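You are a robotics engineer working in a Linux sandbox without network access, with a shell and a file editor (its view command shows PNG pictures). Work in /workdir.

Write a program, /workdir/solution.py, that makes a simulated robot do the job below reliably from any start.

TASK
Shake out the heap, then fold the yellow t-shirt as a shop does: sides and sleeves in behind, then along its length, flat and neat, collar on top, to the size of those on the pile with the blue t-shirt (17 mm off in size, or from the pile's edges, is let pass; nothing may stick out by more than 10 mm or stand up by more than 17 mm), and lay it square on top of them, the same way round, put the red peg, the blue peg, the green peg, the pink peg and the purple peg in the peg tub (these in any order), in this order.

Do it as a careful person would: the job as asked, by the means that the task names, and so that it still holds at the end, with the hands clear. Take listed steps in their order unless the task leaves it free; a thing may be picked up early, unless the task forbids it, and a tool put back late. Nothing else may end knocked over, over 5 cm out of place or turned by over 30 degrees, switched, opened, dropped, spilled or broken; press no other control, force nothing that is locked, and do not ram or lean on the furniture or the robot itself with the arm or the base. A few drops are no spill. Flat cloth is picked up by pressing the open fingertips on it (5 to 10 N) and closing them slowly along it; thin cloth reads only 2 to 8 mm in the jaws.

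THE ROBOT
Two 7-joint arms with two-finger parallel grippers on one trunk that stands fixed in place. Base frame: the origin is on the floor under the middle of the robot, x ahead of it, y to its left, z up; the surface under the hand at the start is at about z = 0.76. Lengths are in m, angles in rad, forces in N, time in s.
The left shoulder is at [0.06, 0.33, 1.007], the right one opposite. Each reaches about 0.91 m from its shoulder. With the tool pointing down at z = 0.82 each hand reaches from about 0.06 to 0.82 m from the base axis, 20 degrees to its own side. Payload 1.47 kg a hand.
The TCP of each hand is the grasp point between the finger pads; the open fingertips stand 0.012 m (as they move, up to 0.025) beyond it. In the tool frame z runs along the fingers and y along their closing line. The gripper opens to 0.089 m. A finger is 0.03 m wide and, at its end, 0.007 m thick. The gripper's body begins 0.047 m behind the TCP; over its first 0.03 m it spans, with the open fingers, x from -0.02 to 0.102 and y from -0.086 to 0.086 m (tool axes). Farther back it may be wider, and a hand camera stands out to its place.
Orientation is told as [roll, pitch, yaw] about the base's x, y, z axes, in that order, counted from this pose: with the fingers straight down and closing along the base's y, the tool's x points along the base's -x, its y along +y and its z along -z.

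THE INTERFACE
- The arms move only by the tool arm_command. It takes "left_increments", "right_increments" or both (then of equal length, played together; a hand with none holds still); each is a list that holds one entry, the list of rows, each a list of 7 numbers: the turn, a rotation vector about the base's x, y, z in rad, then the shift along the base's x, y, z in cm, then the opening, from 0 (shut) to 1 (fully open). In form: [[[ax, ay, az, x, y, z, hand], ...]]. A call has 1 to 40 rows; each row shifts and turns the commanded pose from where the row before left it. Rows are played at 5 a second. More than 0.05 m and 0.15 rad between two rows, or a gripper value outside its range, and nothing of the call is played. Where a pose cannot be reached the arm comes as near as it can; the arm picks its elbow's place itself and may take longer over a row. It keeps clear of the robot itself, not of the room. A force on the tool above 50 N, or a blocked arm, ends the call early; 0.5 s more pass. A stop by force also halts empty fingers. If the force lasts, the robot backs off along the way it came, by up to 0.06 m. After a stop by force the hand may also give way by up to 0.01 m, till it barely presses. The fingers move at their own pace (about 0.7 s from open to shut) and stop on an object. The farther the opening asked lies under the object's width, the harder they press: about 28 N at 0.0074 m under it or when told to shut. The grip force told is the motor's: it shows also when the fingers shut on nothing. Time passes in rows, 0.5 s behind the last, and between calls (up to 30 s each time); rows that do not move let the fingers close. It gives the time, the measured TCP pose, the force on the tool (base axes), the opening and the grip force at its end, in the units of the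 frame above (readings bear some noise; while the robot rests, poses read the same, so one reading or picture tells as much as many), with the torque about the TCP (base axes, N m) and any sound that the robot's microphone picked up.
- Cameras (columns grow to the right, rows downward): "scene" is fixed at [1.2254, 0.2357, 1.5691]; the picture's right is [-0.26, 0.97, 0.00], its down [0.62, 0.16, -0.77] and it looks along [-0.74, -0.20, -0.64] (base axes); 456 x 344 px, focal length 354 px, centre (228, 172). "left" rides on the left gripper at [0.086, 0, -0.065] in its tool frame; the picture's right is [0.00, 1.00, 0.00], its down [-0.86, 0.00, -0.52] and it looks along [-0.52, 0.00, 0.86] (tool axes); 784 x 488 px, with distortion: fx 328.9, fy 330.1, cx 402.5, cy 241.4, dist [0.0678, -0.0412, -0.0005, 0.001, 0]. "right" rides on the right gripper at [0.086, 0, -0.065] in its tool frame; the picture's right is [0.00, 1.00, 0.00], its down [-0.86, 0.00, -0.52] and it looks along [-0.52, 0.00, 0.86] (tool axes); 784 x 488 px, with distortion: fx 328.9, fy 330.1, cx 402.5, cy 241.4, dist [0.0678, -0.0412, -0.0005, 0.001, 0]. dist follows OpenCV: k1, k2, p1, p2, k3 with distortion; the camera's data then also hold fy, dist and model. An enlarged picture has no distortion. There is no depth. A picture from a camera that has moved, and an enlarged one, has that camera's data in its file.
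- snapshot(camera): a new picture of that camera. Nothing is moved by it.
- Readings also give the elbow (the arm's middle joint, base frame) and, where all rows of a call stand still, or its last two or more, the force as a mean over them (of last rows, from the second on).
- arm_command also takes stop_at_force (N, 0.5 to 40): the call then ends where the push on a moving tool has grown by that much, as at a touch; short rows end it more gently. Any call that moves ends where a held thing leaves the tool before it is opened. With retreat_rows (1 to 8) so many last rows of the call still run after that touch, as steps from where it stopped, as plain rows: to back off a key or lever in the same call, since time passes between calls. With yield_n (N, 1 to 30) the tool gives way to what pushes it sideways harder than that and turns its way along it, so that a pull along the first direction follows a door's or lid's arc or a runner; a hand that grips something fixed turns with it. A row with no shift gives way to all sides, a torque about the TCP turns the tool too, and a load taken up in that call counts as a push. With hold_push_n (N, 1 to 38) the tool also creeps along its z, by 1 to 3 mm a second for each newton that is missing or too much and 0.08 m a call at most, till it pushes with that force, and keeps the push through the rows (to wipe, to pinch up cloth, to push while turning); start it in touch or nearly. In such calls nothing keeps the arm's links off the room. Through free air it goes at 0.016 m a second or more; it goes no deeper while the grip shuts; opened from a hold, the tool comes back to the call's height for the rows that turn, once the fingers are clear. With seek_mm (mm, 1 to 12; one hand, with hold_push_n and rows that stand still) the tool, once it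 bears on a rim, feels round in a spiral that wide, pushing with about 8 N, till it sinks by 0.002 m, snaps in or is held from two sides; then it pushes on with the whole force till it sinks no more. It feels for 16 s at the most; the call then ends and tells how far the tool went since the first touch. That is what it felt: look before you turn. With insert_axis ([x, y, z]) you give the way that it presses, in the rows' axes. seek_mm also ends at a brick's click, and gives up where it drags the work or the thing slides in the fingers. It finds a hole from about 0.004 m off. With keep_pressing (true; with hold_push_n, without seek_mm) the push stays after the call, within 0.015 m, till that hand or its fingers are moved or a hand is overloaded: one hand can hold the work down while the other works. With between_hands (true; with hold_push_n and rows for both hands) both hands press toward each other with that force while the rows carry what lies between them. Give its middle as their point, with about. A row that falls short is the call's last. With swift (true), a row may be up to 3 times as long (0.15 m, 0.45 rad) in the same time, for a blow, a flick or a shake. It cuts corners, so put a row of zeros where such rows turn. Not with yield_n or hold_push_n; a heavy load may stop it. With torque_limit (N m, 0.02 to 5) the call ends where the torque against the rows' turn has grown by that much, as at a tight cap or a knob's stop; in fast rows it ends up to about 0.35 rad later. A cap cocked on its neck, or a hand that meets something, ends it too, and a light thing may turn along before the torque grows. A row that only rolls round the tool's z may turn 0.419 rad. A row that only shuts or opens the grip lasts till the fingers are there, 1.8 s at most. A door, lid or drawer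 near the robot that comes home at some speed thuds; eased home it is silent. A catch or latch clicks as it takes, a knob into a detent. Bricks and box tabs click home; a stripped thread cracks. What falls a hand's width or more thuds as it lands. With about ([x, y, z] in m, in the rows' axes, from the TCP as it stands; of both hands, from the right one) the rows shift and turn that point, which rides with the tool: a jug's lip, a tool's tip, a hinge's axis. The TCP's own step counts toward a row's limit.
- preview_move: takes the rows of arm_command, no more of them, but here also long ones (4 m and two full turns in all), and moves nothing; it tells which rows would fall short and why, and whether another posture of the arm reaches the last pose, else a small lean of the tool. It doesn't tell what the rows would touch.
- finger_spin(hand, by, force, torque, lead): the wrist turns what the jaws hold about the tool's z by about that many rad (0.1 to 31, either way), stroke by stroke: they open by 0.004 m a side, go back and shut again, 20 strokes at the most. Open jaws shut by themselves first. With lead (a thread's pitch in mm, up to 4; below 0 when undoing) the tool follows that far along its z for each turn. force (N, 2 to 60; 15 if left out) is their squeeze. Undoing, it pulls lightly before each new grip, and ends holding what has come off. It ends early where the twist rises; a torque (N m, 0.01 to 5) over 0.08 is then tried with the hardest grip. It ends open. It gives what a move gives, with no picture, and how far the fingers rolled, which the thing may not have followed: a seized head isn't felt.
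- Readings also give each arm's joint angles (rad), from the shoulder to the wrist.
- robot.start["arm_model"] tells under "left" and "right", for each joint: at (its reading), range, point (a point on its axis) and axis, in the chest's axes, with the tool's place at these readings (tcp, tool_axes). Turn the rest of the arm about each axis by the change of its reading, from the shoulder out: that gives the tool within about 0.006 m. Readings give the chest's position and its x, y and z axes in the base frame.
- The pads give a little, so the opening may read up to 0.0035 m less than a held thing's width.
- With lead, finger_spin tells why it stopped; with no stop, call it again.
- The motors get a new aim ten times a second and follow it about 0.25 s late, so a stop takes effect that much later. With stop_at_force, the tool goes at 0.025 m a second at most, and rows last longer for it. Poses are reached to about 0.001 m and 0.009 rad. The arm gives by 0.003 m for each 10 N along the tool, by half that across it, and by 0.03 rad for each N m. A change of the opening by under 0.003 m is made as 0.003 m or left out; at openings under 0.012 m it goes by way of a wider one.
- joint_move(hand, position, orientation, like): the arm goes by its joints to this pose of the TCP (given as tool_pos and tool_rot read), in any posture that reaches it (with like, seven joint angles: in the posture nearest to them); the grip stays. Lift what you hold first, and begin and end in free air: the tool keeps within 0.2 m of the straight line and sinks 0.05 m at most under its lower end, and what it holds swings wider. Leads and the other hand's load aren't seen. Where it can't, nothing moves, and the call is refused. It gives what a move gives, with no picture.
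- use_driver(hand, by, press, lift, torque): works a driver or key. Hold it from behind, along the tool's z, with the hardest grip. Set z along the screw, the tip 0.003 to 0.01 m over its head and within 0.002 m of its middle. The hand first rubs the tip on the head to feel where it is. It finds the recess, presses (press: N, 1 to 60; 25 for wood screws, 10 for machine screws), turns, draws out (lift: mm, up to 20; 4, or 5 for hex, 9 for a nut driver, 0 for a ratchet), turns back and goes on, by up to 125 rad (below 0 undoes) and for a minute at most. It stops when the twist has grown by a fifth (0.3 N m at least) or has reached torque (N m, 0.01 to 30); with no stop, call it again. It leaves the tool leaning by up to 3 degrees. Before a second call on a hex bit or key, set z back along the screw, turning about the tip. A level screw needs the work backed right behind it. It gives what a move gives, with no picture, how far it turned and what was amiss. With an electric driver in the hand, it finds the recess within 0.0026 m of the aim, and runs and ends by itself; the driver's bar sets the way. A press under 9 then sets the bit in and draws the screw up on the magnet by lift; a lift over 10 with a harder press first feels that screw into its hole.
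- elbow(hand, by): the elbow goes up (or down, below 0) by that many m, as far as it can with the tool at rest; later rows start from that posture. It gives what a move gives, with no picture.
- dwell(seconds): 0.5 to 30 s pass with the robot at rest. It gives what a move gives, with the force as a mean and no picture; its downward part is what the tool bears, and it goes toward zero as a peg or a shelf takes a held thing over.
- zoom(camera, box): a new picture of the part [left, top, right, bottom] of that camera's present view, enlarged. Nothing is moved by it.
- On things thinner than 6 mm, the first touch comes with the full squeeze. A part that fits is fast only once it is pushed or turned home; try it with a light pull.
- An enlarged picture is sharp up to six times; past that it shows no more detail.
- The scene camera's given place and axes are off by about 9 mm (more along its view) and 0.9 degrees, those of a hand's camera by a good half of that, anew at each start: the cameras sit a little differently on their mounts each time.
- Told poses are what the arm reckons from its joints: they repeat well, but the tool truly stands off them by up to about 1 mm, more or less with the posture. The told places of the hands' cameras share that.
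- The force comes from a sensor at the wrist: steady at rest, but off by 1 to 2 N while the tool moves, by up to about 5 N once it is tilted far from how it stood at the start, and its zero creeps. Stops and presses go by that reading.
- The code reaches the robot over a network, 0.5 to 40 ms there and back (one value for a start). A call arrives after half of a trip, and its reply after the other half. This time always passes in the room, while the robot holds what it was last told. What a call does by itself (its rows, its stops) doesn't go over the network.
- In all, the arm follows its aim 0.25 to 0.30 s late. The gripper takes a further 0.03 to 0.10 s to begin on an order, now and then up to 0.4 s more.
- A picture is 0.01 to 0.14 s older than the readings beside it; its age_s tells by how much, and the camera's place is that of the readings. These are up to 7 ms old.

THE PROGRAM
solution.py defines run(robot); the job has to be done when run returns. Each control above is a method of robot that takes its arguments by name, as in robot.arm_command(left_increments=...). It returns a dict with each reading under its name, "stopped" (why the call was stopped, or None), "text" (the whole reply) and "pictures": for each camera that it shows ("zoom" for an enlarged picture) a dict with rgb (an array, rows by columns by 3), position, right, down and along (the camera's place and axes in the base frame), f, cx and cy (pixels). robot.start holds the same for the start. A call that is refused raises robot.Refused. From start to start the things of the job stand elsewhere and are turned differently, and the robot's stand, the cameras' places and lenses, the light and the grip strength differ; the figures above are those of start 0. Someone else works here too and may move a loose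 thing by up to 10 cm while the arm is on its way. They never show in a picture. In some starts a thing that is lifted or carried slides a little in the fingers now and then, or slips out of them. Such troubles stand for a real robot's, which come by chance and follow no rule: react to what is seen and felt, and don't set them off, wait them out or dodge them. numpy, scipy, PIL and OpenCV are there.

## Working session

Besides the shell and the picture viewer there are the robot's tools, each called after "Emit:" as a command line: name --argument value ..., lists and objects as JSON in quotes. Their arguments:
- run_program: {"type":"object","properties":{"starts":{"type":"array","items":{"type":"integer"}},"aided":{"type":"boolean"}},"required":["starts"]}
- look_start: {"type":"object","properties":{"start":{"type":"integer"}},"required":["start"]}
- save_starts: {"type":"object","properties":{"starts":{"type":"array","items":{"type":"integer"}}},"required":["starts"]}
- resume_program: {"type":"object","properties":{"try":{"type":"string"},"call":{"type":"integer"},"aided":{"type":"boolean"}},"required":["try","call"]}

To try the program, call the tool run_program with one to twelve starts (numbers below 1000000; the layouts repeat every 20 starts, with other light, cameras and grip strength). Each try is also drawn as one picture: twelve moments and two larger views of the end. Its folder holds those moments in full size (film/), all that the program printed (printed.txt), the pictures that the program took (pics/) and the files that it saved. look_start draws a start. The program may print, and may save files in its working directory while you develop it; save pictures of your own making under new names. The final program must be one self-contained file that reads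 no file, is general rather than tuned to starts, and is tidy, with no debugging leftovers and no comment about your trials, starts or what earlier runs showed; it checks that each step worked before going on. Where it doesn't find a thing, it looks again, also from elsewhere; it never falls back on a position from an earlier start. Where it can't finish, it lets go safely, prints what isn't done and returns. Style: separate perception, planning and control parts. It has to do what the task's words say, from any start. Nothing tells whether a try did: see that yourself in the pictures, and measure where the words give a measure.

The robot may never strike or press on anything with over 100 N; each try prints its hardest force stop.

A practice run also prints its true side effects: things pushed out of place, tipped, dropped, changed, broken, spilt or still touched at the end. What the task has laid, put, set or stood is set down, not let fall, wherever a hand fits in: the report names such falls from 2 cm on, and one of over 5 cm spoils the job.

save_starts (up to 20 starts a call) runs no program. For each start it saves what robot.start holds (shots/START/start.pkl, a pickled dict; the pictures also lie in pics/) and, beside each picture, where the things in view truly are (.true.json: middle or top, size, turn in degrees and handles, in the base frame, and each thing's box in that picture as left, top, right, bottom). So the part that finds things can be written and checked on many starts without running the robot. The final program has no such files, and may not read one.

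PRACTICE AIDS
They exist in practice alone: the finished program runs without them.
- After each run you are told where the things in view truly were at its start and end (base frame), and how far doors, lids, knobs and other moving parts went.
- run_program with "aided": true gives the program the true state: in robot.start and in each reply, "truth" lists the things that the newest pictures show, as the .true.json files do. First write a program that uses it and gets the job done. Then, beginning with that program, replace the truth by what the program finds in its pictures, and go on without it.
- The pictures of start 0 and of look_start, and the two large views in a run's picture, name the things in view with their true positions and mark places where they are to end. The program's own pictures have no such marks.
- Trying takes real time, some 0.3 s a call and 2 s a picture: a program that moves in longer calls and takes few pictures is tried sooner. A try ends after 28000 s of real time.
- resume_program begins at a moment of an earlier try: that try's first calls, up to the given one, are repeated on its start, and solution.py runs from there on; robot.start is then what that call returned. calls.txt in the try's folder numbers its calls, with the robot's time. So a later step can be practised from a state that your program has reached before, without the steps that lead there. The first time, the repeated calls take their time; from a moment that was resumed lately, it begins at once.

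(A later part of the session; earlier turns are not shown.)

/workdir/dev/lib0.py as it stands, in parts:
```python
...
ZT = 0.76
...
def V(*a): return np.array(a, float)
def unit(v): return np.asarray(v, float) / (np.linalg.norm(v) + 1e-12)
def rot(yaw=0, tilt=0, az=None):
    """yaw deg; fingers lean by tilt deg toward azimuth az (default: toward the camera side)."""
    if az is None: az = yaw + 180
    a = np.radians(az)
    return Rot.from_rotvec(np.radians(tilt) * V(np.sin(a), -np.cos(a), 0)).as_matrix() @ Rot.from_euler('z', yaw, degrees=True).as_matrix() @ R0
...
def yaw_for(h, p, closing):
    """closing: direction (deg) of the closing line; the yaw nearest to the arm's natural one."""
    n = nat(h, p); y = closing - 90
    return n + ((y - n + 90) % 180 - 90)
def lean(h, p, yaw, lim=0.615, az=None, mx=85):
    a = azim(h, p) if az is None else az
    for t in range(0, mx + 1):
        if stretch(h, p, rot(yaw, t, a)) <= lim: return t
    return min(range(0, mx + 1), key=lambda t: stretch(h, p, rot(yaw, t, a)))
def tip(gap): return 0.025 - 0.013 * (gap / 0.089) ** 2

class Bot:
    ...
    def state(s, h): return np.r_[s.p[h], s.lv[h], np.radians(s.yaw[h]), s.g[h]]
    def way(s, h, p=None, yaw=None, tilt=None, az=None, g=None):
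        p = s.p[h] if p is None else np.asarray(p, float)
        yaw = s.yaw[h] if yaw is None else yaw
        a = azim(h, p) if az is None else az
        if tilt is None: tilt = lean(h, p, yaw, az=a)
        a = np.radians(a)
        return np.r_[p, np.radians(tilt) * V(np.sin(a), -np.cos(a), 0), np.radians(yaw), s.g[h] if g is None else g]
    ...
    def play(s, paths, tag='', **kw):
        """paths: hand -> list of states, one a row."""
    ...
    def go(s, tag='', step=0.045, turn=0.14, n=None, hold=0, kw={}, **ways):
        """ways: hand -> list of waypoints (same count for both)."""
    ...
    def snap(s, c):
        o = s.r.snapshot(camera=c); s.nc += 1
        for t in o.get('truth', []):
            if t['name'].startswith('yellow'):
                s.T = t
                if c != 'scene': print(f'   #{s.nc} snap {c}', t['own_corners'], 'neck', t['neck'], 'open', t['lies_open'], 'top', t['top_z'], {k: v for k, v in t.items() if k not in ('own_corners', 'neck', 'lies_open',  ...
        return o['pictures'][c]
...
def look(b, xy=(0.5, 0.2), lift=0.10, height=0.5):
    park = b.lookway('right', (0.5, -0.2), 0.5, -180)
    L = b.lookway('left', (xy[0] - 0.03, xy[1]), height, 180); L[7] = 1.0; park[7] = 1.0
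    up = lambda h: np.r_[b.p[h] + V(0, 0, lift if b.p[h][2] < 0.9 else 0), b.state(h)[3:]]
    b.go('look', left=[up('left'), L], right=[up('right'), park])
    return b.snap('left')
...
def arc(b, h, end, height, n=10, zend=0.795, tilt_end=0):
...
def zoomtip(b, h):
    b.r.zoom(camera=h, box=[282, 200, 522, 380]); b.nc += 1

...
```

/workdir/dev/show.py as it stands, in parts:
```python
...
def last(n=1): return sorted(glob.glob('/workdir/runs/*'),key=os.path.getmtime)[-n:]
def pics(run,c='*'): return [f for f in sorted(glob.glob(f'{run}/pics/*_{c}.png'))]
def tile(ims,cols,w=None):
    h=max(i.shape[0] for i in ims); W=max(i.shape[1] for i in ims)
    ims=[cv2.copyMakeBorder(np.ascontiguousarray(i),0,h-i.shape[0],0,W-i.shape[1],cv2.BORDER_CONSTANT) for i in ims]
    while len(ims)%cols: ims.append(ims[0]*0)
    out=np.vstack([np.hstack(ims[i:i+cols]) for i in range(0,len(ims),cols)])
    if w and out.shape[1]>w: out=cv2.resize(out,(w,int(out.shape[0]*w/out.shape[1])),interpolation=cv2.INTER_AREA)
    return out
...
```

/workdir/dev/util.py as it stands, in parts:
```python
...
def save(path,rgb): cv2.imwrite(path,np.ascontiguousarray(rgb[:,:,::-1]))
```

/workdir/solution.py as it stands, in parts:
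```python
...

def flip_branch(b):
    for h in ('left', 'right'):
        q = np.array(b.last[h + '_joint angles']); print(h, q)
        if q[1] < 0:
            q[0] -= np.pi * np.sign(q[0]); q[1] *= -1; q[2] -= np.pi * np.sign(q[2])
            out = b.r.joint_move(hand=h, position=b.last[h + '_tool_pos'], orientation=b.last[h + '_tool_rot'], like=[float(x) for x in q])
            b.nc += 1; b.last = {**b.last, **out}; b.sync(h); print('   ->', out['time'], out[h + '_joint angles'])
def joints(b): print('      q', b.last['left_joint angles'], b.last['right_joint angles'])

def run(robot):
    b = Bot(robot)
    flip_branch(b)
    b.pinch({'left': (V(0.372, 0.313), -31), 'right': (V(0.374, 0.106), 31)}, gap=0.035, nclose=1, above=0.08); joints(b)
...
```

View /tmp/a.png

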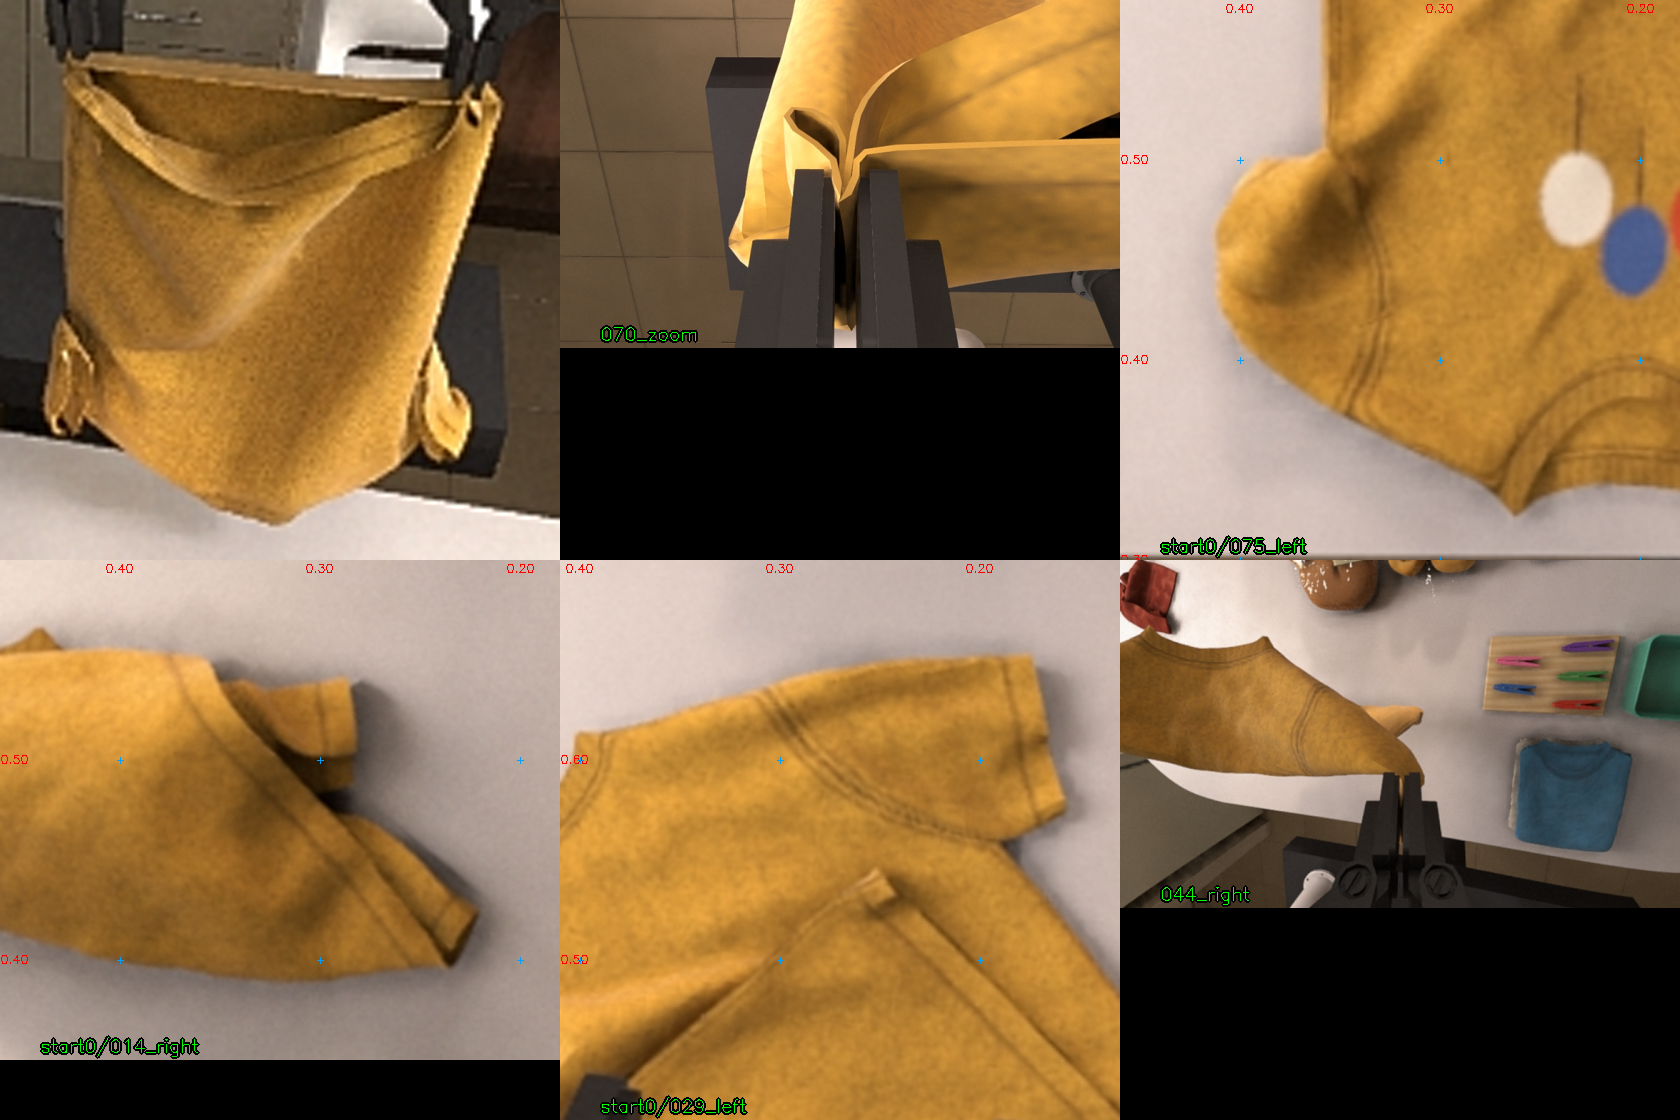

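```bash
cd /workdir && python3 - <<'EOF'
s=open('solution.py').read()
s=s.replace("    flip_branch(b)\n","""    joints(b)
    for h in ('left', 'right'):
        out = robot.elbow(hand=h, by=0.2); b.nc += 1; b.last = {**b.last, **out}; print(out['time'], out[h + '_elbow'])
    joints(b)
""")
open('solution.py','w').write(s)
EOF
```

```text
(no output)
```

Emit:
resume_program --try "006_start0" --call 59 --aided true

```text
start 0: the program ran to its end; ended at 131 s after 14 calls; force stops 0; side effects: none; picture: runs/009_start0/film.png
truly, at the start (base frame, m): yellow t-shirt middle [0.507, 0.421, 0.792], its own corners (two of the hem, then the upper outer ends) [[0.586, 0.425, 0.761], [0.514, 0.417, 0.761], [0.457, 0.519, 0.761], [0.562, 0.344, 0.761]], the middle of its top edge [0.422, 0.444, 0.765], 20% lying open; red peg middle [0.628, -0.219, 0.774], turned 93.0 degrees; peg tub top [0.677, -0.352, 0.764], turned -91.0 degrees; blue peg middle [0.653, -0.111, 0.774], turned 86.0 degrees; green peg middle [0.678, -0.219, 0.774], turned 92.0 degrees; pink peg middle [0.703, -0.111, 0.774], turned 88.0 degrees; purple peg middle [0.728, -0.219, 0.774], turned 94.0 degrees; folded blue t-shirt middle [0.455, -0.226, 0.791], turned -89.0 degrees; folded white t-shirt middle [0.465, -0.222, 0.77], turned -91.0 degrees; little wooden board middle [0.678, -0.165, 0.764], turned 0.0 degrees; lid middle [0.65, -0.505, 0.997], turned 90.0 degrees; peg tub middle [0.677, -0.352, 0.785], turned -91.0 degrees; orange flask middle [0.65, -0.505, 0.884], turned 90.0 degrees
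truly, at the end (base frame, m): yellow t-shirt middle [0.517, 0.187, 0.765], its own corners (two of the hem, then the upper outer ends) [[0.744, 0.032, 0.764], [0.739, 0.34, 0.774], [0.442, 0.358, 0.767], [0.415, 0.058, 0.761]], the middle of its top edge [0.322, 0.19, 0.762], 90% lying open; red peg middle [0.628, -0.219, 0.774], turned 93.0 degrees; peg tub top [0.677, -0.352, 0.764], turned -91.0 degrees; blue peg middle [0.653, -0.111, 0.774], turned 86.0 degrees; green peg middle [0.678, -0.219, 0.774], turned 92.0 degrees; pink peg middle [0.703, -0.111, 0.774], turned 88.0 degrees; purple peg middle [0.728, -0.219, 0.774], turned 94.0 degrees; folded blue t-shirt middle [0.455, -0.226, 0.791], turned -89.0 degrees; folded white t-shirt middle [0.465, -0.222, 0.77], turned -91.0 degrees; lid middle [0.65, -0.505, 0.997], turned 90.0 degrees; little wooden board middle [0.678, -0.165, 0.764], turned 0.0 degrees
      q [0.175, -0.92, 0.234, 2.388, -0.003, 1.15, 0.367] [1.37, -0.757, -0.604, 2.162, -0.827, 1.299, 0.922]
104.8 [-0.1271, 0.387, 1.2311]
106.0 [-0.0061, -0.4391, 1.2757]
      q [0.335, -0.894, 0.147, 2.386, -0.127, 1.159, 0.476] [0.892, -0.606, -0.337, 2.196, -0.534, 1.105, 0.709]
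   pinch left [0.372 0.313] yaw 238.99999999999997 tilt 0
   pinch right [0.374 0.106] yaw -59.0 tilt 0
#3 [110.8] above  l:[372 313 792] F[0.5, 0.0, -0.2] g34.3 r:[374 106 792] F[-0.2, 0.1, 0.4] g35.1
#4 [112.2] press  l:[373 313 786] F[0.0, -1.2, 6.4] g34.7 r:[375 106 786] F[-0.9, -0.1, 6.9] g35.5
#5 [117.7] close  l:[374 312 787] F[1.0, -1.3, 5.9] g2.7 r:[376 107 786] F[0.0, 1.3, 7.0] g4.7
      q [-0.007, -0.131, 0.065, 2.808, 0.031, 0.461, 1.058] [1.196, 0.49, -0.265, 1.962, 0.194, 0.702, -1.293]
#6 [121.0] lift  l:[ 617  294 1217] F[0.3, -0.6, -0.4] g2.7 r:[ 618   85 1214] F[-0.2, 0.3, -0.3] g4.3
      q [0.0, 0.234, 0.087, 1.082, -0.028, 1.609, 1.11] [0.881, 0.396, -0.354, 1.087, 0.176, 1.061, -1.548]
#9 [125.1] lay  l:[362 294 792] F[0.3, -1.0, 0.1] g2.7 r:[364  85 789] F[0.0, 0.5, 0.6] g4.3
      q [0.026, -0.176, 0.101, 2.826, 0.035, 0.501, 1.124] [1.229, 0.429, -0.3, 2.049, 0.183, 0.7, -1.295]
#11 [126.2] open  l:[362 294 792] F[0.1, 0.0, 0.0] g35.5 r:[363  84 789] F[-0.2, 0.2, -0.1] g35.1
#12 [131.2] look  l:[ 427  201 1156] F[0.5, -0.2, -0.1] g88.9 r:[ 458 -203 1153] F[0.0, 0.0, -0.4] g88.9
   #13 snap left [[0.744, 0.032, 0.764], [0.739, 0.34, 0.774], [0.442, 0.358, 0.767], [0.415, 0.058, 0.761]] neck [0.322, 0.19, 0.762] open 0.9 top 0.795 {}
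      q [0.271, -0.675, 0.133, 2.279, -0.152, 1.037, 0.447] [0.836, -0.609, -0.304, 2.208, -0.494, 1.084, 0.675]
```

```bash
cd /workdir; rm /tmp/a.png; python3 -c "
from dev.show import *
r=last()[0]; print(r)
save('/tmp/a.png',tile([top(pics(r,'left')[-1])]+[raw(f) for f in pics(r,'scene')[-3:-1]],3))
"
```

```text
/workdir/runs/009_start0
```

View /tmp/a.png

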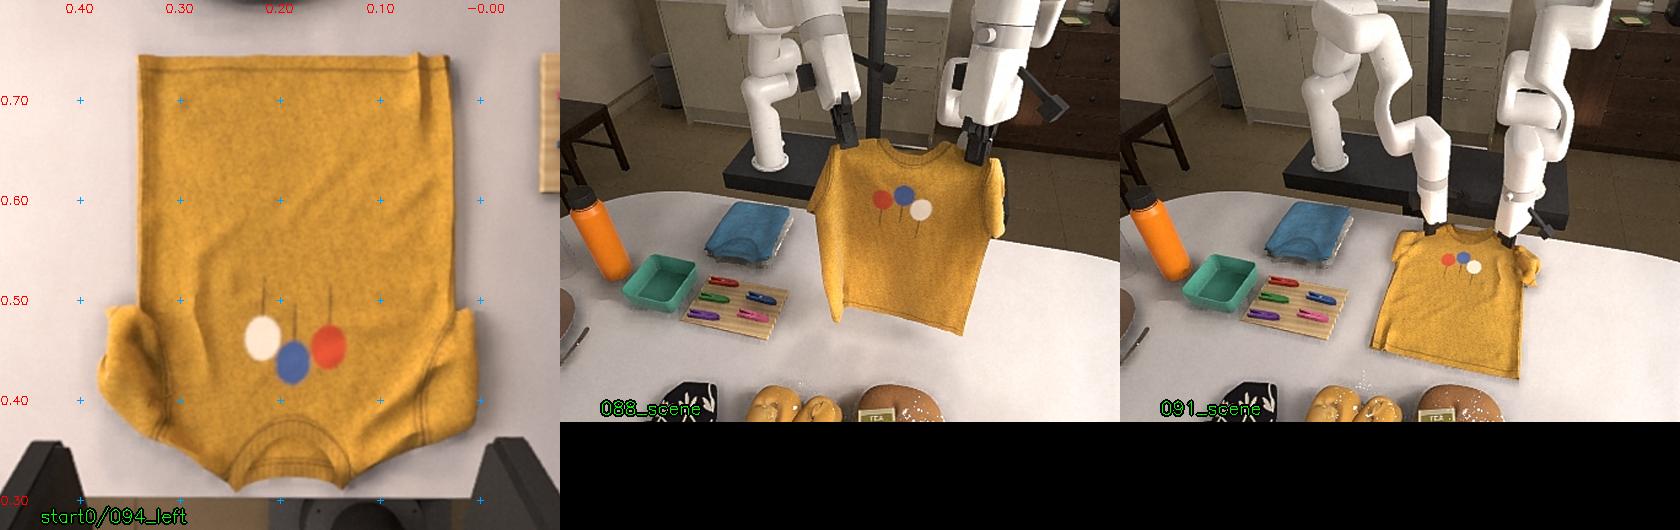

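```bash
cd /workdir && cat >> dev/lib0.py <<'EOF'

def edge_pinch(b, spots, gap=0.03, inset=0.004, push=7, z=ZT, anchor=1.0, above=0.06, yaws={}):
    """spots: hand -> (edge point, inward normal)"""
    A = {}
    for h, (e, n) in spots.items():
        xy = e + n * (inset + gap / 2)
        p = V(*xy, z + 0.025)
        yaw = yaws.get(h, yaw_for(h, p, np.degrees(np.arctan2(n[1], n[0]))))
        t = lean(h, p, yaw, az=yaw + 180, lim=0.635, mx=45)
        R = rot(yaw, t)
        p = V(*xy, z + 0.013 * np.sin(np.radians(t))) - R[:, 2] * tip(gap)
        A[h] = [b.way(h, p + V(0, 0, above), yaw, t, yaw + 180, gap / 0.089), b.way(h, p - R[:, 2] * 0.008, yaw, t, yaw + 180, gap / 0.089)]
    b.go('above', **A)
    b.go('press', n=3, kw=dict(hold_push_n=push), **{h: b.state(h) for h in spots})
    W = {}
    m = max(1, int((gap - 0.012) / 0.0035))
    for h, (e, n) in spots.items():
        w0 = b.state(h); W[h] = []
        for g in list(np.linspace(gap, 0.0125, m + 1)[1:]) + [0.0]:
            w = w0.copy(); w[7] = g / 0.089; w[:2] += n * anchor * (gap - max(g, 0.004)) / 2; W[h].append(w)
    b.play(W, 'close', hold_push_n=push)
def release(b, h, d, g=0.022, sweep=0.03):
    b.go('open', **{h: [b.way(h, g=g / 0.089)]})
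    w = b.state(h); w1 = w.copy(); w1[:2] += d * sweep; w1[2] += 0.003; w2 = w1.copy(); w2[2] += 0.08
    b.go('sweep', step=0.02, **{h: [w1, w2]})
EOF
cat dev/lib0.py > solution.py; cat >> solution.py <<'EOF'

def run(robot):
    b = Bot(robot)
    yc = 0.188; Y = V(0, 1); tf = 0.092
    edge_pinch(b, {'left': (V(0.43, 0.382), -Y), 'right': (V(0.42, 0.005), Y)}, gap=0.03)
    zoomtip(b, 'left'); zoomtip(b, 'right')
    for h, sg in (('left', 1), ('right', -1)):
        tm = abs(b.p[h][1] - yc)
        b.go('fold', n=1, **{h: arc(b, h, V(b.p[h][0], yc + sg * (2 * tf - tm + 0.005)), 0.9 * (tm - tf), n=8, zend=0.795)})
        release(b, h, -sg * Y)
        if h == 'left': b.go('away', left=b.way(h, b.p[h] + V(0, 0.2, 0.05)))
    look(b); b.snap('scene')
    own = np.array(b.T['own_corners'])[:, :2]
    hem = own[:2].mean(0); u = unit(hem - np.array(b.T['neck'])[:2]); v = V(-u[1], u[0])
    edge_pinch(b, {'left': (own[1] - u * 0.015, -v), 'right': (own[0] - u * 0.015, v)}, gap=0.022)
    zoomtip(b, 'left'); zoomtip(b, 'right')
    tf = 0.085
    for h, sg in (('left', 1), ('right', -1)):
        tm = abs((b.p[h][:2] - hem) @ v)
        b.go('fold', n=1, **{h: arc(b, h, b.p[h][:2] - sg * v * (2 * (tm - tf) - 0.005) + u * 0.004, 0.9 * (tm - tf), n=8, zend=0.795)})
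        release(b, h, -sg * v)
        if h == 'left': b.go('away', left=b.way(h, b.p[h] + V(-0.05, 0.2, 0.05)))
    look(b); b.snap('scene')
EOF
cat > dev/v.sh <<'EOF'
#!/bin/bash
# usage: v.sh 'python expr list' cols
cd /workdir; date; rm -f /tmp/a.png; python3 -c "
from dev.show import *
r=last()[0]; print(r)
save('/tmp/a.png',tile($1,$2,${3:-1700}))
"
EOF
chmod +x dev/v.sh; tail -1 runs/009_start0/calls.txt
```

```text
73 131.3 s snapshot
```

Emit:
resume_program --try "009_start0" --call 73 --aided true

```text
start 0: the program ran to its end; ended at 178 s after 30 calls; force stops 0; side effects: none; picture: runs/010_start0/film.png
truly, at the start (base frame, m): yellow t-shirt middle [0.507, 0.421, 0.792], its own corners (two of the hem, then the upper outer ends) [[0.586, 0.425, 0.761], [0.514, 0.417, 0.761], [0.457, 0.519, 0.761], [0.562, 0.344, 0.761]], the middle of its top edge [0.422, 0.444, 0.765], 20% lying open; red peg middle [0.628, -0.219, 0.774], turned 93.0 degrees; peg tub top [0.677, -0.352, 0.764], turned -91.0 degrees; blue peg middle [0.653, -0.111, 0.774], turned 86.0 degrees; green peg middle [0.678, -0.219, 0.774], turned 92.0 degrees; pink peg middle [0.703, -0.111, 0.774], turned 88.0 degrees; purple peg middle [0.728, -0.219, 0.774], turned 94.0 degrees; folded blue t-shirt middle [0.455, -0.226, 0.791], turned -89.0 degrees; folded white t-shirt middle [0.465, -0.222, 0.77], turned -91.0 degrees; little wooden board middle [0.678, -0.165, 0.764], turned 0.0 degrees; lid middle [0.65, -0.505, 0.997], turned 90.0 degrees; peg tub middle [0.677, -0.352, 0.785], turned -91.0 degrees; orange flask middle [0.65, -0.505, 0.884], turned 90.0 degrees
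truly, at the end (base frame, m): yellow t-shirt middle [0.517, 0.191, 0.768], its own corners (two of the hem, then the upper outer ends) [[0.742, 0.111, 0.777], [0.746, 0.286, 0.768], [0.451, 0.224, 0.773], [0.394, 0.128, 0.779]], the middle of its top edge [0.32, 0.201, 0.762], 57% lying open; red peg middle [0.628, -0.219, 0.774], turned 93.0 degrees; peg tub top [0.677, -0.352, 0.764], turned -91.0 degrees; blue peg middle [0.653, -0.111, 0.774], turned 86.0 degrees; green peg middle [0.678, -0.219, 0.774], turned 92.0 degrees; pink peg middle [0.703, -0.111, 0.774], turned 88.0 degrees; purple peg middle [0.728, -0.219, 0.774], turned 94.0 degrees; folded blue t-shirt middle [0.455, -0.226, 0.791], turned -89.0 degrees; folded white t-shirt middle [0.465, -0.222, 0.77], turned -91.0 degrees; lid middle [0.65, -0.505, 0.997], turned 90.0 degrees
#1 [134.2] above  l:[430 364 792] F[0.3, 0.3, 0.3] g29.6 r:[421  24 792] F[0.4, 0.2, 0.2] g29.6
#2 [135.4] press  l:[431 363 789] F[-0.9, -0.2, 6.0] g30.0 r:[421  26 788] F[-0.8, 0.2, 6.4] g30.0
#3 [137.6] close  l:[431 351 790] F[0.2, 1.0, 6.0] g4.3 r:[422  38 788] F[-0.4, -0.9, 6.5] g4.7
#6 [139.9] fold  l:[430 213 794] F[-0.5, 0.9, 5.5] g3.9
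#7 [142.1] open  l:[431 212 795] F[0.3, -0.3, -0.5] g21.8
#8 [143.9] sweep  l:[429 184 875] F[0.4, -0.3, -0.1] g21.8
#9 [146.2] away  l:[430 382 924] F[0.6, -0.1, -0.2] g21.8
#10 [148.4] fold  r:[421 149 792] F[-0.4, -0.4, 2.1] g4.3
#11 [149.3] open  r:[420 148 792] F[0.2, 0.7, 1.0] g21.5
#12 [151.1] sweep  r:[420 178 874] F[0.3, 0.4, -0.3] g21.5
#13 [155.0] look  l:[ 428  199 1156] F[0.7, -0.6, -0.3] g88.9 r:[ 458 -200 1156] F[-0.2, 0.5, -0.1] g88.5
   #14 snap left [[0.742, 0.099, 0.772], [0.734, 0.295, 0.767], [0.445, 0.221, 0.773], [0.392, 0.131, 0.778]] neck [0.316, 0.202, 0.762] open 0.57 top 0.799 {}
#16 [158.4] above  l:[718 280 789] F[0.7, -0.4, 2.0] g21.5 r:[710 116 791] F[0.3, 0.4, 7.9] g21.8
#17 [159.6] press  l:[718 280 789] F[-0.1, 0.0, 6.1] g21.5 r:[711 116 791] F[-1.3, 0.3, 5.7] g21.8
#18 [161.2] close  l:[718 272 788] F[0.9, 1.1, 5.6] g0.0 r:[713 124 791] F[0.1, -1.2, 6.4] g2.7
#21 [163.5] fold  l:[721 297 790] F[0.4, -0.2, 0.1] g0.0
#22 [164.4] open  l:[722 297 791] F[0.3, -0.2, 0.2] g21.8
#23 [166.3] sweep  l:[721 267 874] F[0.2, -0.3, -0.2] g21.8
#24 [168.0] away  l:[671 468 924] F[0.4, -0.2, -0.2] g21.8
#25 [170.2] fold  r:[716  97 792] F[0.0, -0.2, 3.0] g2.3
#26 [171.1] open  r:[716  97 793] F[-0.2, -0.4, 4.2] g21.5
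#27 [173.6] sweep  r:[717 125 874] F[-0.3, -0.2, -0.3] g21.5
#28 [177.5] look  l:[ 428  200 1156] F[1.1, -0.4, 0.1] g88.5 r:[ 458 -201 1155] F[0.3, 0.4, -0.5] g88.9
   #29 snap left [[0.742, 0.111, 0.777], [0.746, 0.286, 0.768], [0.451, 0.224, 0.773], [0.394, 0.128, 0.779]] neck [0.32, 0.201, 0.762] open 0.57 top 0.799 {}
```

```bash
cd /workdir; dev/v.sh "[top(f) for f in pics(r,'left')]+[tile([raw(f,280) for f in pics(r,'zoom')],2)]" 3
```

```text
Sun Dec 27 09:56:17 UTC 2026
/workdir/runs/010_start0
```

View /tmp/a.png

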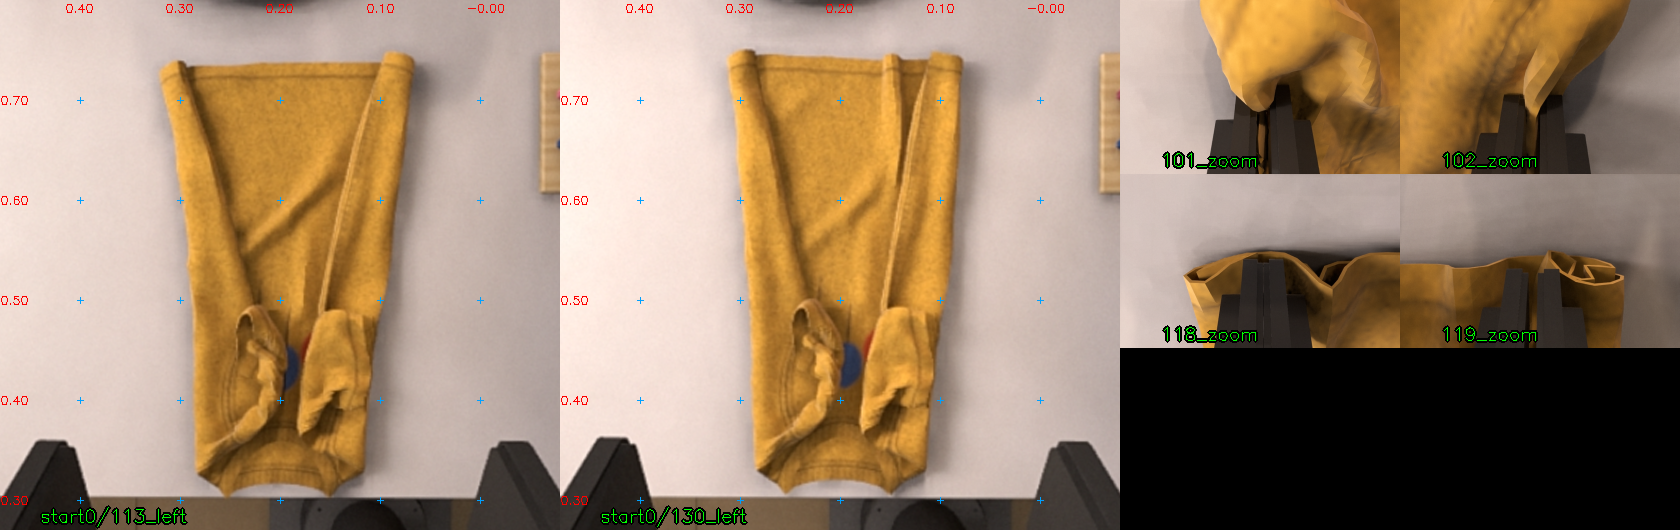

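```bash
cd /workdir; ls; ls dev runs; cat dev/lib0.py
```

```text
dev
pics
runs
shots
solution.py
start0
dev:
kin.py
lib0.py
show.py
util.py
v.sh

runs:
002_start0
003_start0
003_start3
004_start0
005_start0
006_start0
007_start0
008_start0
009_start0
010_start0
import time, pickle
import numpy as np, cv2
from scipy.spatial.transform import Rotation as Rot, Slerp

R0 = np.diag([-1.0, 1.0, -1.0])
ZT = 0.76
SH = {'left': np.array([0.06, 0.33, 1.007]), 'right': np.array([0.06, -0.33, 1.007])}
def V(*a): return np.array(a, float)
def unit(v): return np.asarray(v, float) / (np.linalg.norm(v) + 1e-12)
def rot(yaw=0, tilt=0, az=None):
    """yaw deg; fingers lean by tilt deg toward azimuth az (default: toward the camera side)."""
    if az is None: az = yaw + 180
    a = np.radians(az)
    return Rot.from_rotvec(np.radians(tilt) * V(np.sin(a), -np.cos(a), 0)).as_matrix() @ Rot.from_euler('z', yaw, degrees=True).as_matrix() @ R0
def azim(h, p): return np.degrees(np.arctan2(p[1] - SH[h][1], p[0] - SH[h][0]))
def stretch(h, p, R):
    z = R[:, 2]; f = np.asarray(p) - 0.247 * z - SH[h]
    u = unit(f - (f @ z) * z)
    return np.linalg.norm(f - 0.076 * u)
def nat(h, p): return azim(h, p) + (180 if h == 'left' else -180)
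def yaw_for(h, p, closing):
    """closing: direction (deg) of the closing line; the yaw nearest to the arm's natural one."""
    n = nat(h, p); y = closing - 90
    return n + ((y - n + 90) % 180 - 90)
def lean(h, p, yaw, lim=0.615, az=None, mx=85):
    a = azim(h, p) if az is None else az
    for t in range(0, mx + 1):
        if stretch(h, p, rot(yaw, t, a)) <= lim: return t
    return min(range(0, mx + 1), key=lambda t: stretch(h, p, rot(yaw, t, a)))
def tip(gap): return 0.025 - 0.013 * (gap / 0.089) ** 2

class Bot:
    def __init__(s, robot):
        s.r = robot; s.last = dict(robot.start); s.p = {}; s.R = {}; s.g = {}; s.yaw = {}; s.lv = {}
        s.t0 = time.time(); s.nc = 0
        for h in ('left', 'right'):
            s.sync(h); gap = s.last[h + '_finger_gap']
            s.g[h] = 0.0 if s.last[h + '_gripper_force'] > 5 else min(1.0, gap / 0.089)
    def sync(s, h):
        s.p[h] = np.array(s.last[h + '_tool_pos'], float)
        s.R[h] = Rot.from_euler('xyz', s.last[h + '_tool_rot']).as_matrix() @ R0
        z = s.R[h][:, 2]; ax = np.cross(V(0, 0, -1), z)
        s.lv[h] = unit(ax) * np.arctan2(np.linalg.norm(ax), -z[2])
        y = np.degrees((Rot.from_rotvec(-s.lv[h]) * Rot.from_matrix(s.R[h] @ R0)).as_rotvec()[2])
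        n = s.yaw.get(h, (azim(h, s.p[h]) + (140 if h == 'left' else -140)))
        s.yaw[h] = n + ((y - n + 180) % 360 - 180)
    def show(s, tag='', hands=('left','right')):
        L = s.last
        print(f"#{s.nc} [{L['time']:.1f}] {tag} {L['stopped'] or ''}", *[f"{h[0]}:{np.round(np.array(L[h+'_tool_pos'])*1000).astype(int)} F{L[h+'_ft_force']} g{L[h+'_finger_gap']*1000:.1f}" for h in hands], flush=True)
        for l in L['text'].split('\n'):
            if 'reach' in l and 'hand out' in l: raise RuntimeError(l)
            if ': ' not in l or 'reach' in l or 'short' in l or 'sound' in l or 'heard' in l: print('      !', l)
    def state(s, h): return np.r_[s.p[h], s.lv[h], np.radians(s.yaw[h]), s.g[h]]
    def way(s, h, p=None, yaw=None, tilt=None, az=None, g=None):
        p = s.p[h] if p is None else np.asarray(p, float)
        yaw = s.yaw[h] if yaw is None else yaw
        a = azim(h, p) if az is None else az
        if tilt is None: tilt = lean(h, p, yaw, az=a)
        a = np.radians(a)
        return np.r_[p, np.radians(tilt) * V(np.sin(a), -np.cos(a), 0), np.radians(yaw), s.g[h] if g is None else g]
    @staticmethod
    def mat(w): return (Rot.from_rotvec(w[3:6]) * Rot.from_euler('z', w[6])).as_matrix() @ R0
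    def play(s, paths, tag='', **kw):
        """paths: hand -> list of states, one a row."""
        n = len(next(iter(paths.values())))
        for i0 in range(0, n, 40):
            a = {}
            for h, W in paths.items():
                rows = []; p, R = s.p[h], s.R[h]
                for w in W[i0:i0 + 40]:
                    R1 = s.mat(w)
                    rows.append([*map(float, Rot.from_matrix(R1 @ R.T).as_rotvec()), *map(float, (w[:3] - p) * 100), float(np.clip(w[7], 0, 1))])
                    p, R = w[:3], R1
                a[h + '_increments'] = [rows]
                s.p[h], s.R[h], s.lv[h], s.yaw[h], s.g[h] = w[:3].copy(), R, w[3:6].copy(), np.degrees(w[6]), w[7]
            out = s.r.arm_command(**a, **kw); s.nc += 1
            s.last = {**s.last, **out}
            for h in paths:
                if out['stopped'] or 'hold_push_n' in kw or np.linalg.norm(s.p[h] - out[h + '_tool_pos']) > 0.008: s.sync(h)
            s.show(tag, list(paths))
            if out['stopped']: raise RuntimeError(out['stopped'])
        return out
    def go(s, tag='', step=0.045, turn=0.14, n=None, hold=0, kw={}, **ways):
        """ways: hand -> list of waypoints (same count for both)."""
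        ways = {h: (w if isinstance(w, list) else [w]) for h, w in ways.items()}
        cur = {h: s.state(h) for h in ways}; paths = {h: [] for h in ways}
        for k in range(len(next(iter(ways.values())))):
            m = n or max(1, *[int(np.ceil(max(np.linalg.norm(W[k][:3] - cur[h][:3]) / step, (np.linalg.norm(W[k][3:6] - cur[h][3:6]) + abs(W[k][6] - cur[h][6])) / turn) - 1e-6)) for h, W in ways.items()])
            for h, W in ways.items():
                paths[h] += [cur[h] + (W[k] - cur[h]) * (i + 1) / m for i in range(m)]
                cur[h] = W[k]
        for h in ways: paths[h] += [cur[h]] * hold
        return s.play(paths, tag, **kw)
    def snap(s, c):
        o = s.r.snapshot(camera=c); s.nc += 1
        for t in o.get('truth', []):
            if t['name'].startswith('yellow'):
                s.T = t
                if c != 'scene': print(f'   #{s.nc} snap {c}', t['own_corners'], 'neck', t['neck'], 'open', t['lies_open'], 'top', t['top_z'], {k: v for k, v in t.items() if k not in ('own_corners', 'neck', 'lies_open', 'top_z', 'name', 'box', 'centre', 'corners')})
        return o['pictures'][c]
    def lookway(s, h, xy, height=0.5, yaw=None):
        """tool state that puts the camera straight above xy"""
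        c = V(xy[0], xy[1], ZT + height)
        yaw = nat(h, c) if yaw is None else yaw
        R = rot(yaw, 31)
        return s.way(h, c - R @ V(0.086, 0, -0.065), yaw, 31, yaw + 180)
    def pinch(s, spots, gap=0.04, push=7, z=ZT, nclose=6, above=0.05):
        """spots: hand -> (xy, closing direction deg)"""
        A = {}; B = {}
        for h, (xy, closing) in spots.items():
            p = V(xy[0], xy[1], z + 0.025)
            yaw = yaw_for(h, p, closing)
            t = lean(h, p, yaw, az=yaw + 180, lim=0.63, mx=45)
            R = rot(yaw, t)
            p = V(xy[0], xy[1], z + 0.015 * np.sin(np.radians(t))) - R[:, 2] * tip(gap)
            A[h] = [s.way(h, p + V(0, 0, above), yaw, t, yaw + 180, gap / 0.089), s.way(h, p + V(0, 0, 0.008), yaw, t, yaw + 180, gap / 0.089)]
            print('   pinch', h, xy, 'yaw', yaw, 'tilt', t)
        s.go('above', **A)
        s.go('press', n=4, kw=dict(hold_push_n=push), **{h: s.state(h) for h in spots})
        W = {}
        for h in spots:
            w = s.state(h); W[h] = []
            for i in range(nclose):
                w = w.copy(); w[7] = s.g[h] * (1 - (i + 1) / nclose); w[2] += 0.0003; W[h].append(w)
        s.play(W, 'close', hold_push_n=push)

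def look(b, xy=(0.5, 0.2), lift=0.10, height=0.5):
    park = b.lookway('right', (0.5, -0.2), 0.5, -180)
    L = b.lookway('left', (xy[0] - 0.03, xy[1]), height, 180); L[7] = 1.0; park[7] = 1.0
    up = lambda h: np.r_[b.p[h] + V(0, 0, lift if b.p[h][2] < 0.9 else 0), b.state(h)[3:]]
    b.go('look', left=[up('left'), L], right=[up('right'), park])
    return b.snap('left')
def two(b, tag, pts, yc=0.2, **k):
    b.go(tag, left=[b.way('left', V(x, yc + D / 2, z), 180) for x, z, D in pts], right=[b.way('right', V(x, yc - D / 2, z), -180) for x, z, D in pts], **k)
def arc(b, h, end, height, n=10, zend=0.795, tilt_end=0):
    a = b.state(h); W = []
    d = np.r_[end - a[:2], 0]; ax = np.cross(V(0, 0, 1), unit(d))
    for k in np.linspace(0, 1, n + 1)[1:]:
        w = a.copy(); u = (1 - np.cos(np.pi * k)) / 2
        w[:3] = a[:3] + d * u; w[2] = a[2] + (zend - a[2]) * u + height * np.sin(np.pi * k)
        lv = b.way(h, w[:3])[3:6] + ax * np.radians(tilt_end)
        w[3:6] = a[3:6] + (lv - a[3:6]) * k
        W.append(w)
    return W

def zoomtip(b, h):
    b.r.zoom(camera=h, box=[282, 200, 522, 380]); b.nc += 1

def flip_branch(b):
    for h in ('left', 'right'):
        q = np.array(b.last[h + '_joint angles']); print(h, q)
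        if q[1] < 0:
            q[0] -= np.pi * np.sign(q[0]); q[1] *= -1; q[2] -= np.pi * np.sign(q[2])
            out = b.r.joint_move(hand=h, position=b.last[h + '_tool_pos'], orientation=b.last[h + '_tool_rot'], like=[float(x) for x in q])
            b.nc += 1; b.last = {**b.last, **out}; b.sync(h); print('   ->', out['time'], out[h + '_joint angles'])
def joints(b): print('      q', b.last['left_joint angles'], b.last['right_joint angles'])

def edge_pinch(b, spots, gap=0.03, inset=0.004, push=7, z=ZT, anchor=1.0, above=0.06, yaws={}):
    """spots: hand -> (edge point, inward normal)"""
    A = {}
    for h, (e, n) in spots.items():
        xy = e + n * (inset + gap / 2)
        p = V(*xy, z + 0.025)
        yaw = yaws.get(h, yaw_for(h, p, np.degrees(np.arctan2(n[1], n[0]))))
        t = lean(h, p, yaw, az=yaw + 180, lim=0.635, mx=45)
        R = rot(yaw, t)
        p = V(*xy, z + 0.013 * np.sin(np.radians(t))) - R[:, 2] * tip(gap)
        A[h] = [b.way(h, p + V(0, 0, above), yaw, t, yaw + 180, gap / 0.089), b.way(h, p - R[:, 2] * 0.008, yaw, t, yaw + 180, gap / 0.089)]
    b.go('above', **A)
    b.go('press', n=3, kw=dict(hold_push_n=push), **{h: b.state(h) for h in spots})
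    W = {}
    m = max(1, int((gap - 0.012) / 0.0035))
    for h, (e, n) in spots.items():
        w0 = b.state(h); W[h] = []
        for g in list(np.linspace(gap, 0.0125, m + 1)[1:]) + [0.0]:
            w = w0.copy(); w[7] = g / 0.089; w[:2] += n * anchor * (gap - max(g, 0.004)) / 2; W[h].append(w)
    b.play(W, 'close', hold_push_n=push)
def release(b, h, d, g=0.022, sweep=0.03):
    b.go('open', **{h: [b.way(h, g=g / 0.089)]})
    w = b.state(h); w1 = w.copy(); w1[:2] += d * sweep; w1[2] += 0.003; w2 = w1.copy(); w2[2] += 0.08
    b.go('sweep', step=0.02, **{h: [w1, w2]})
```

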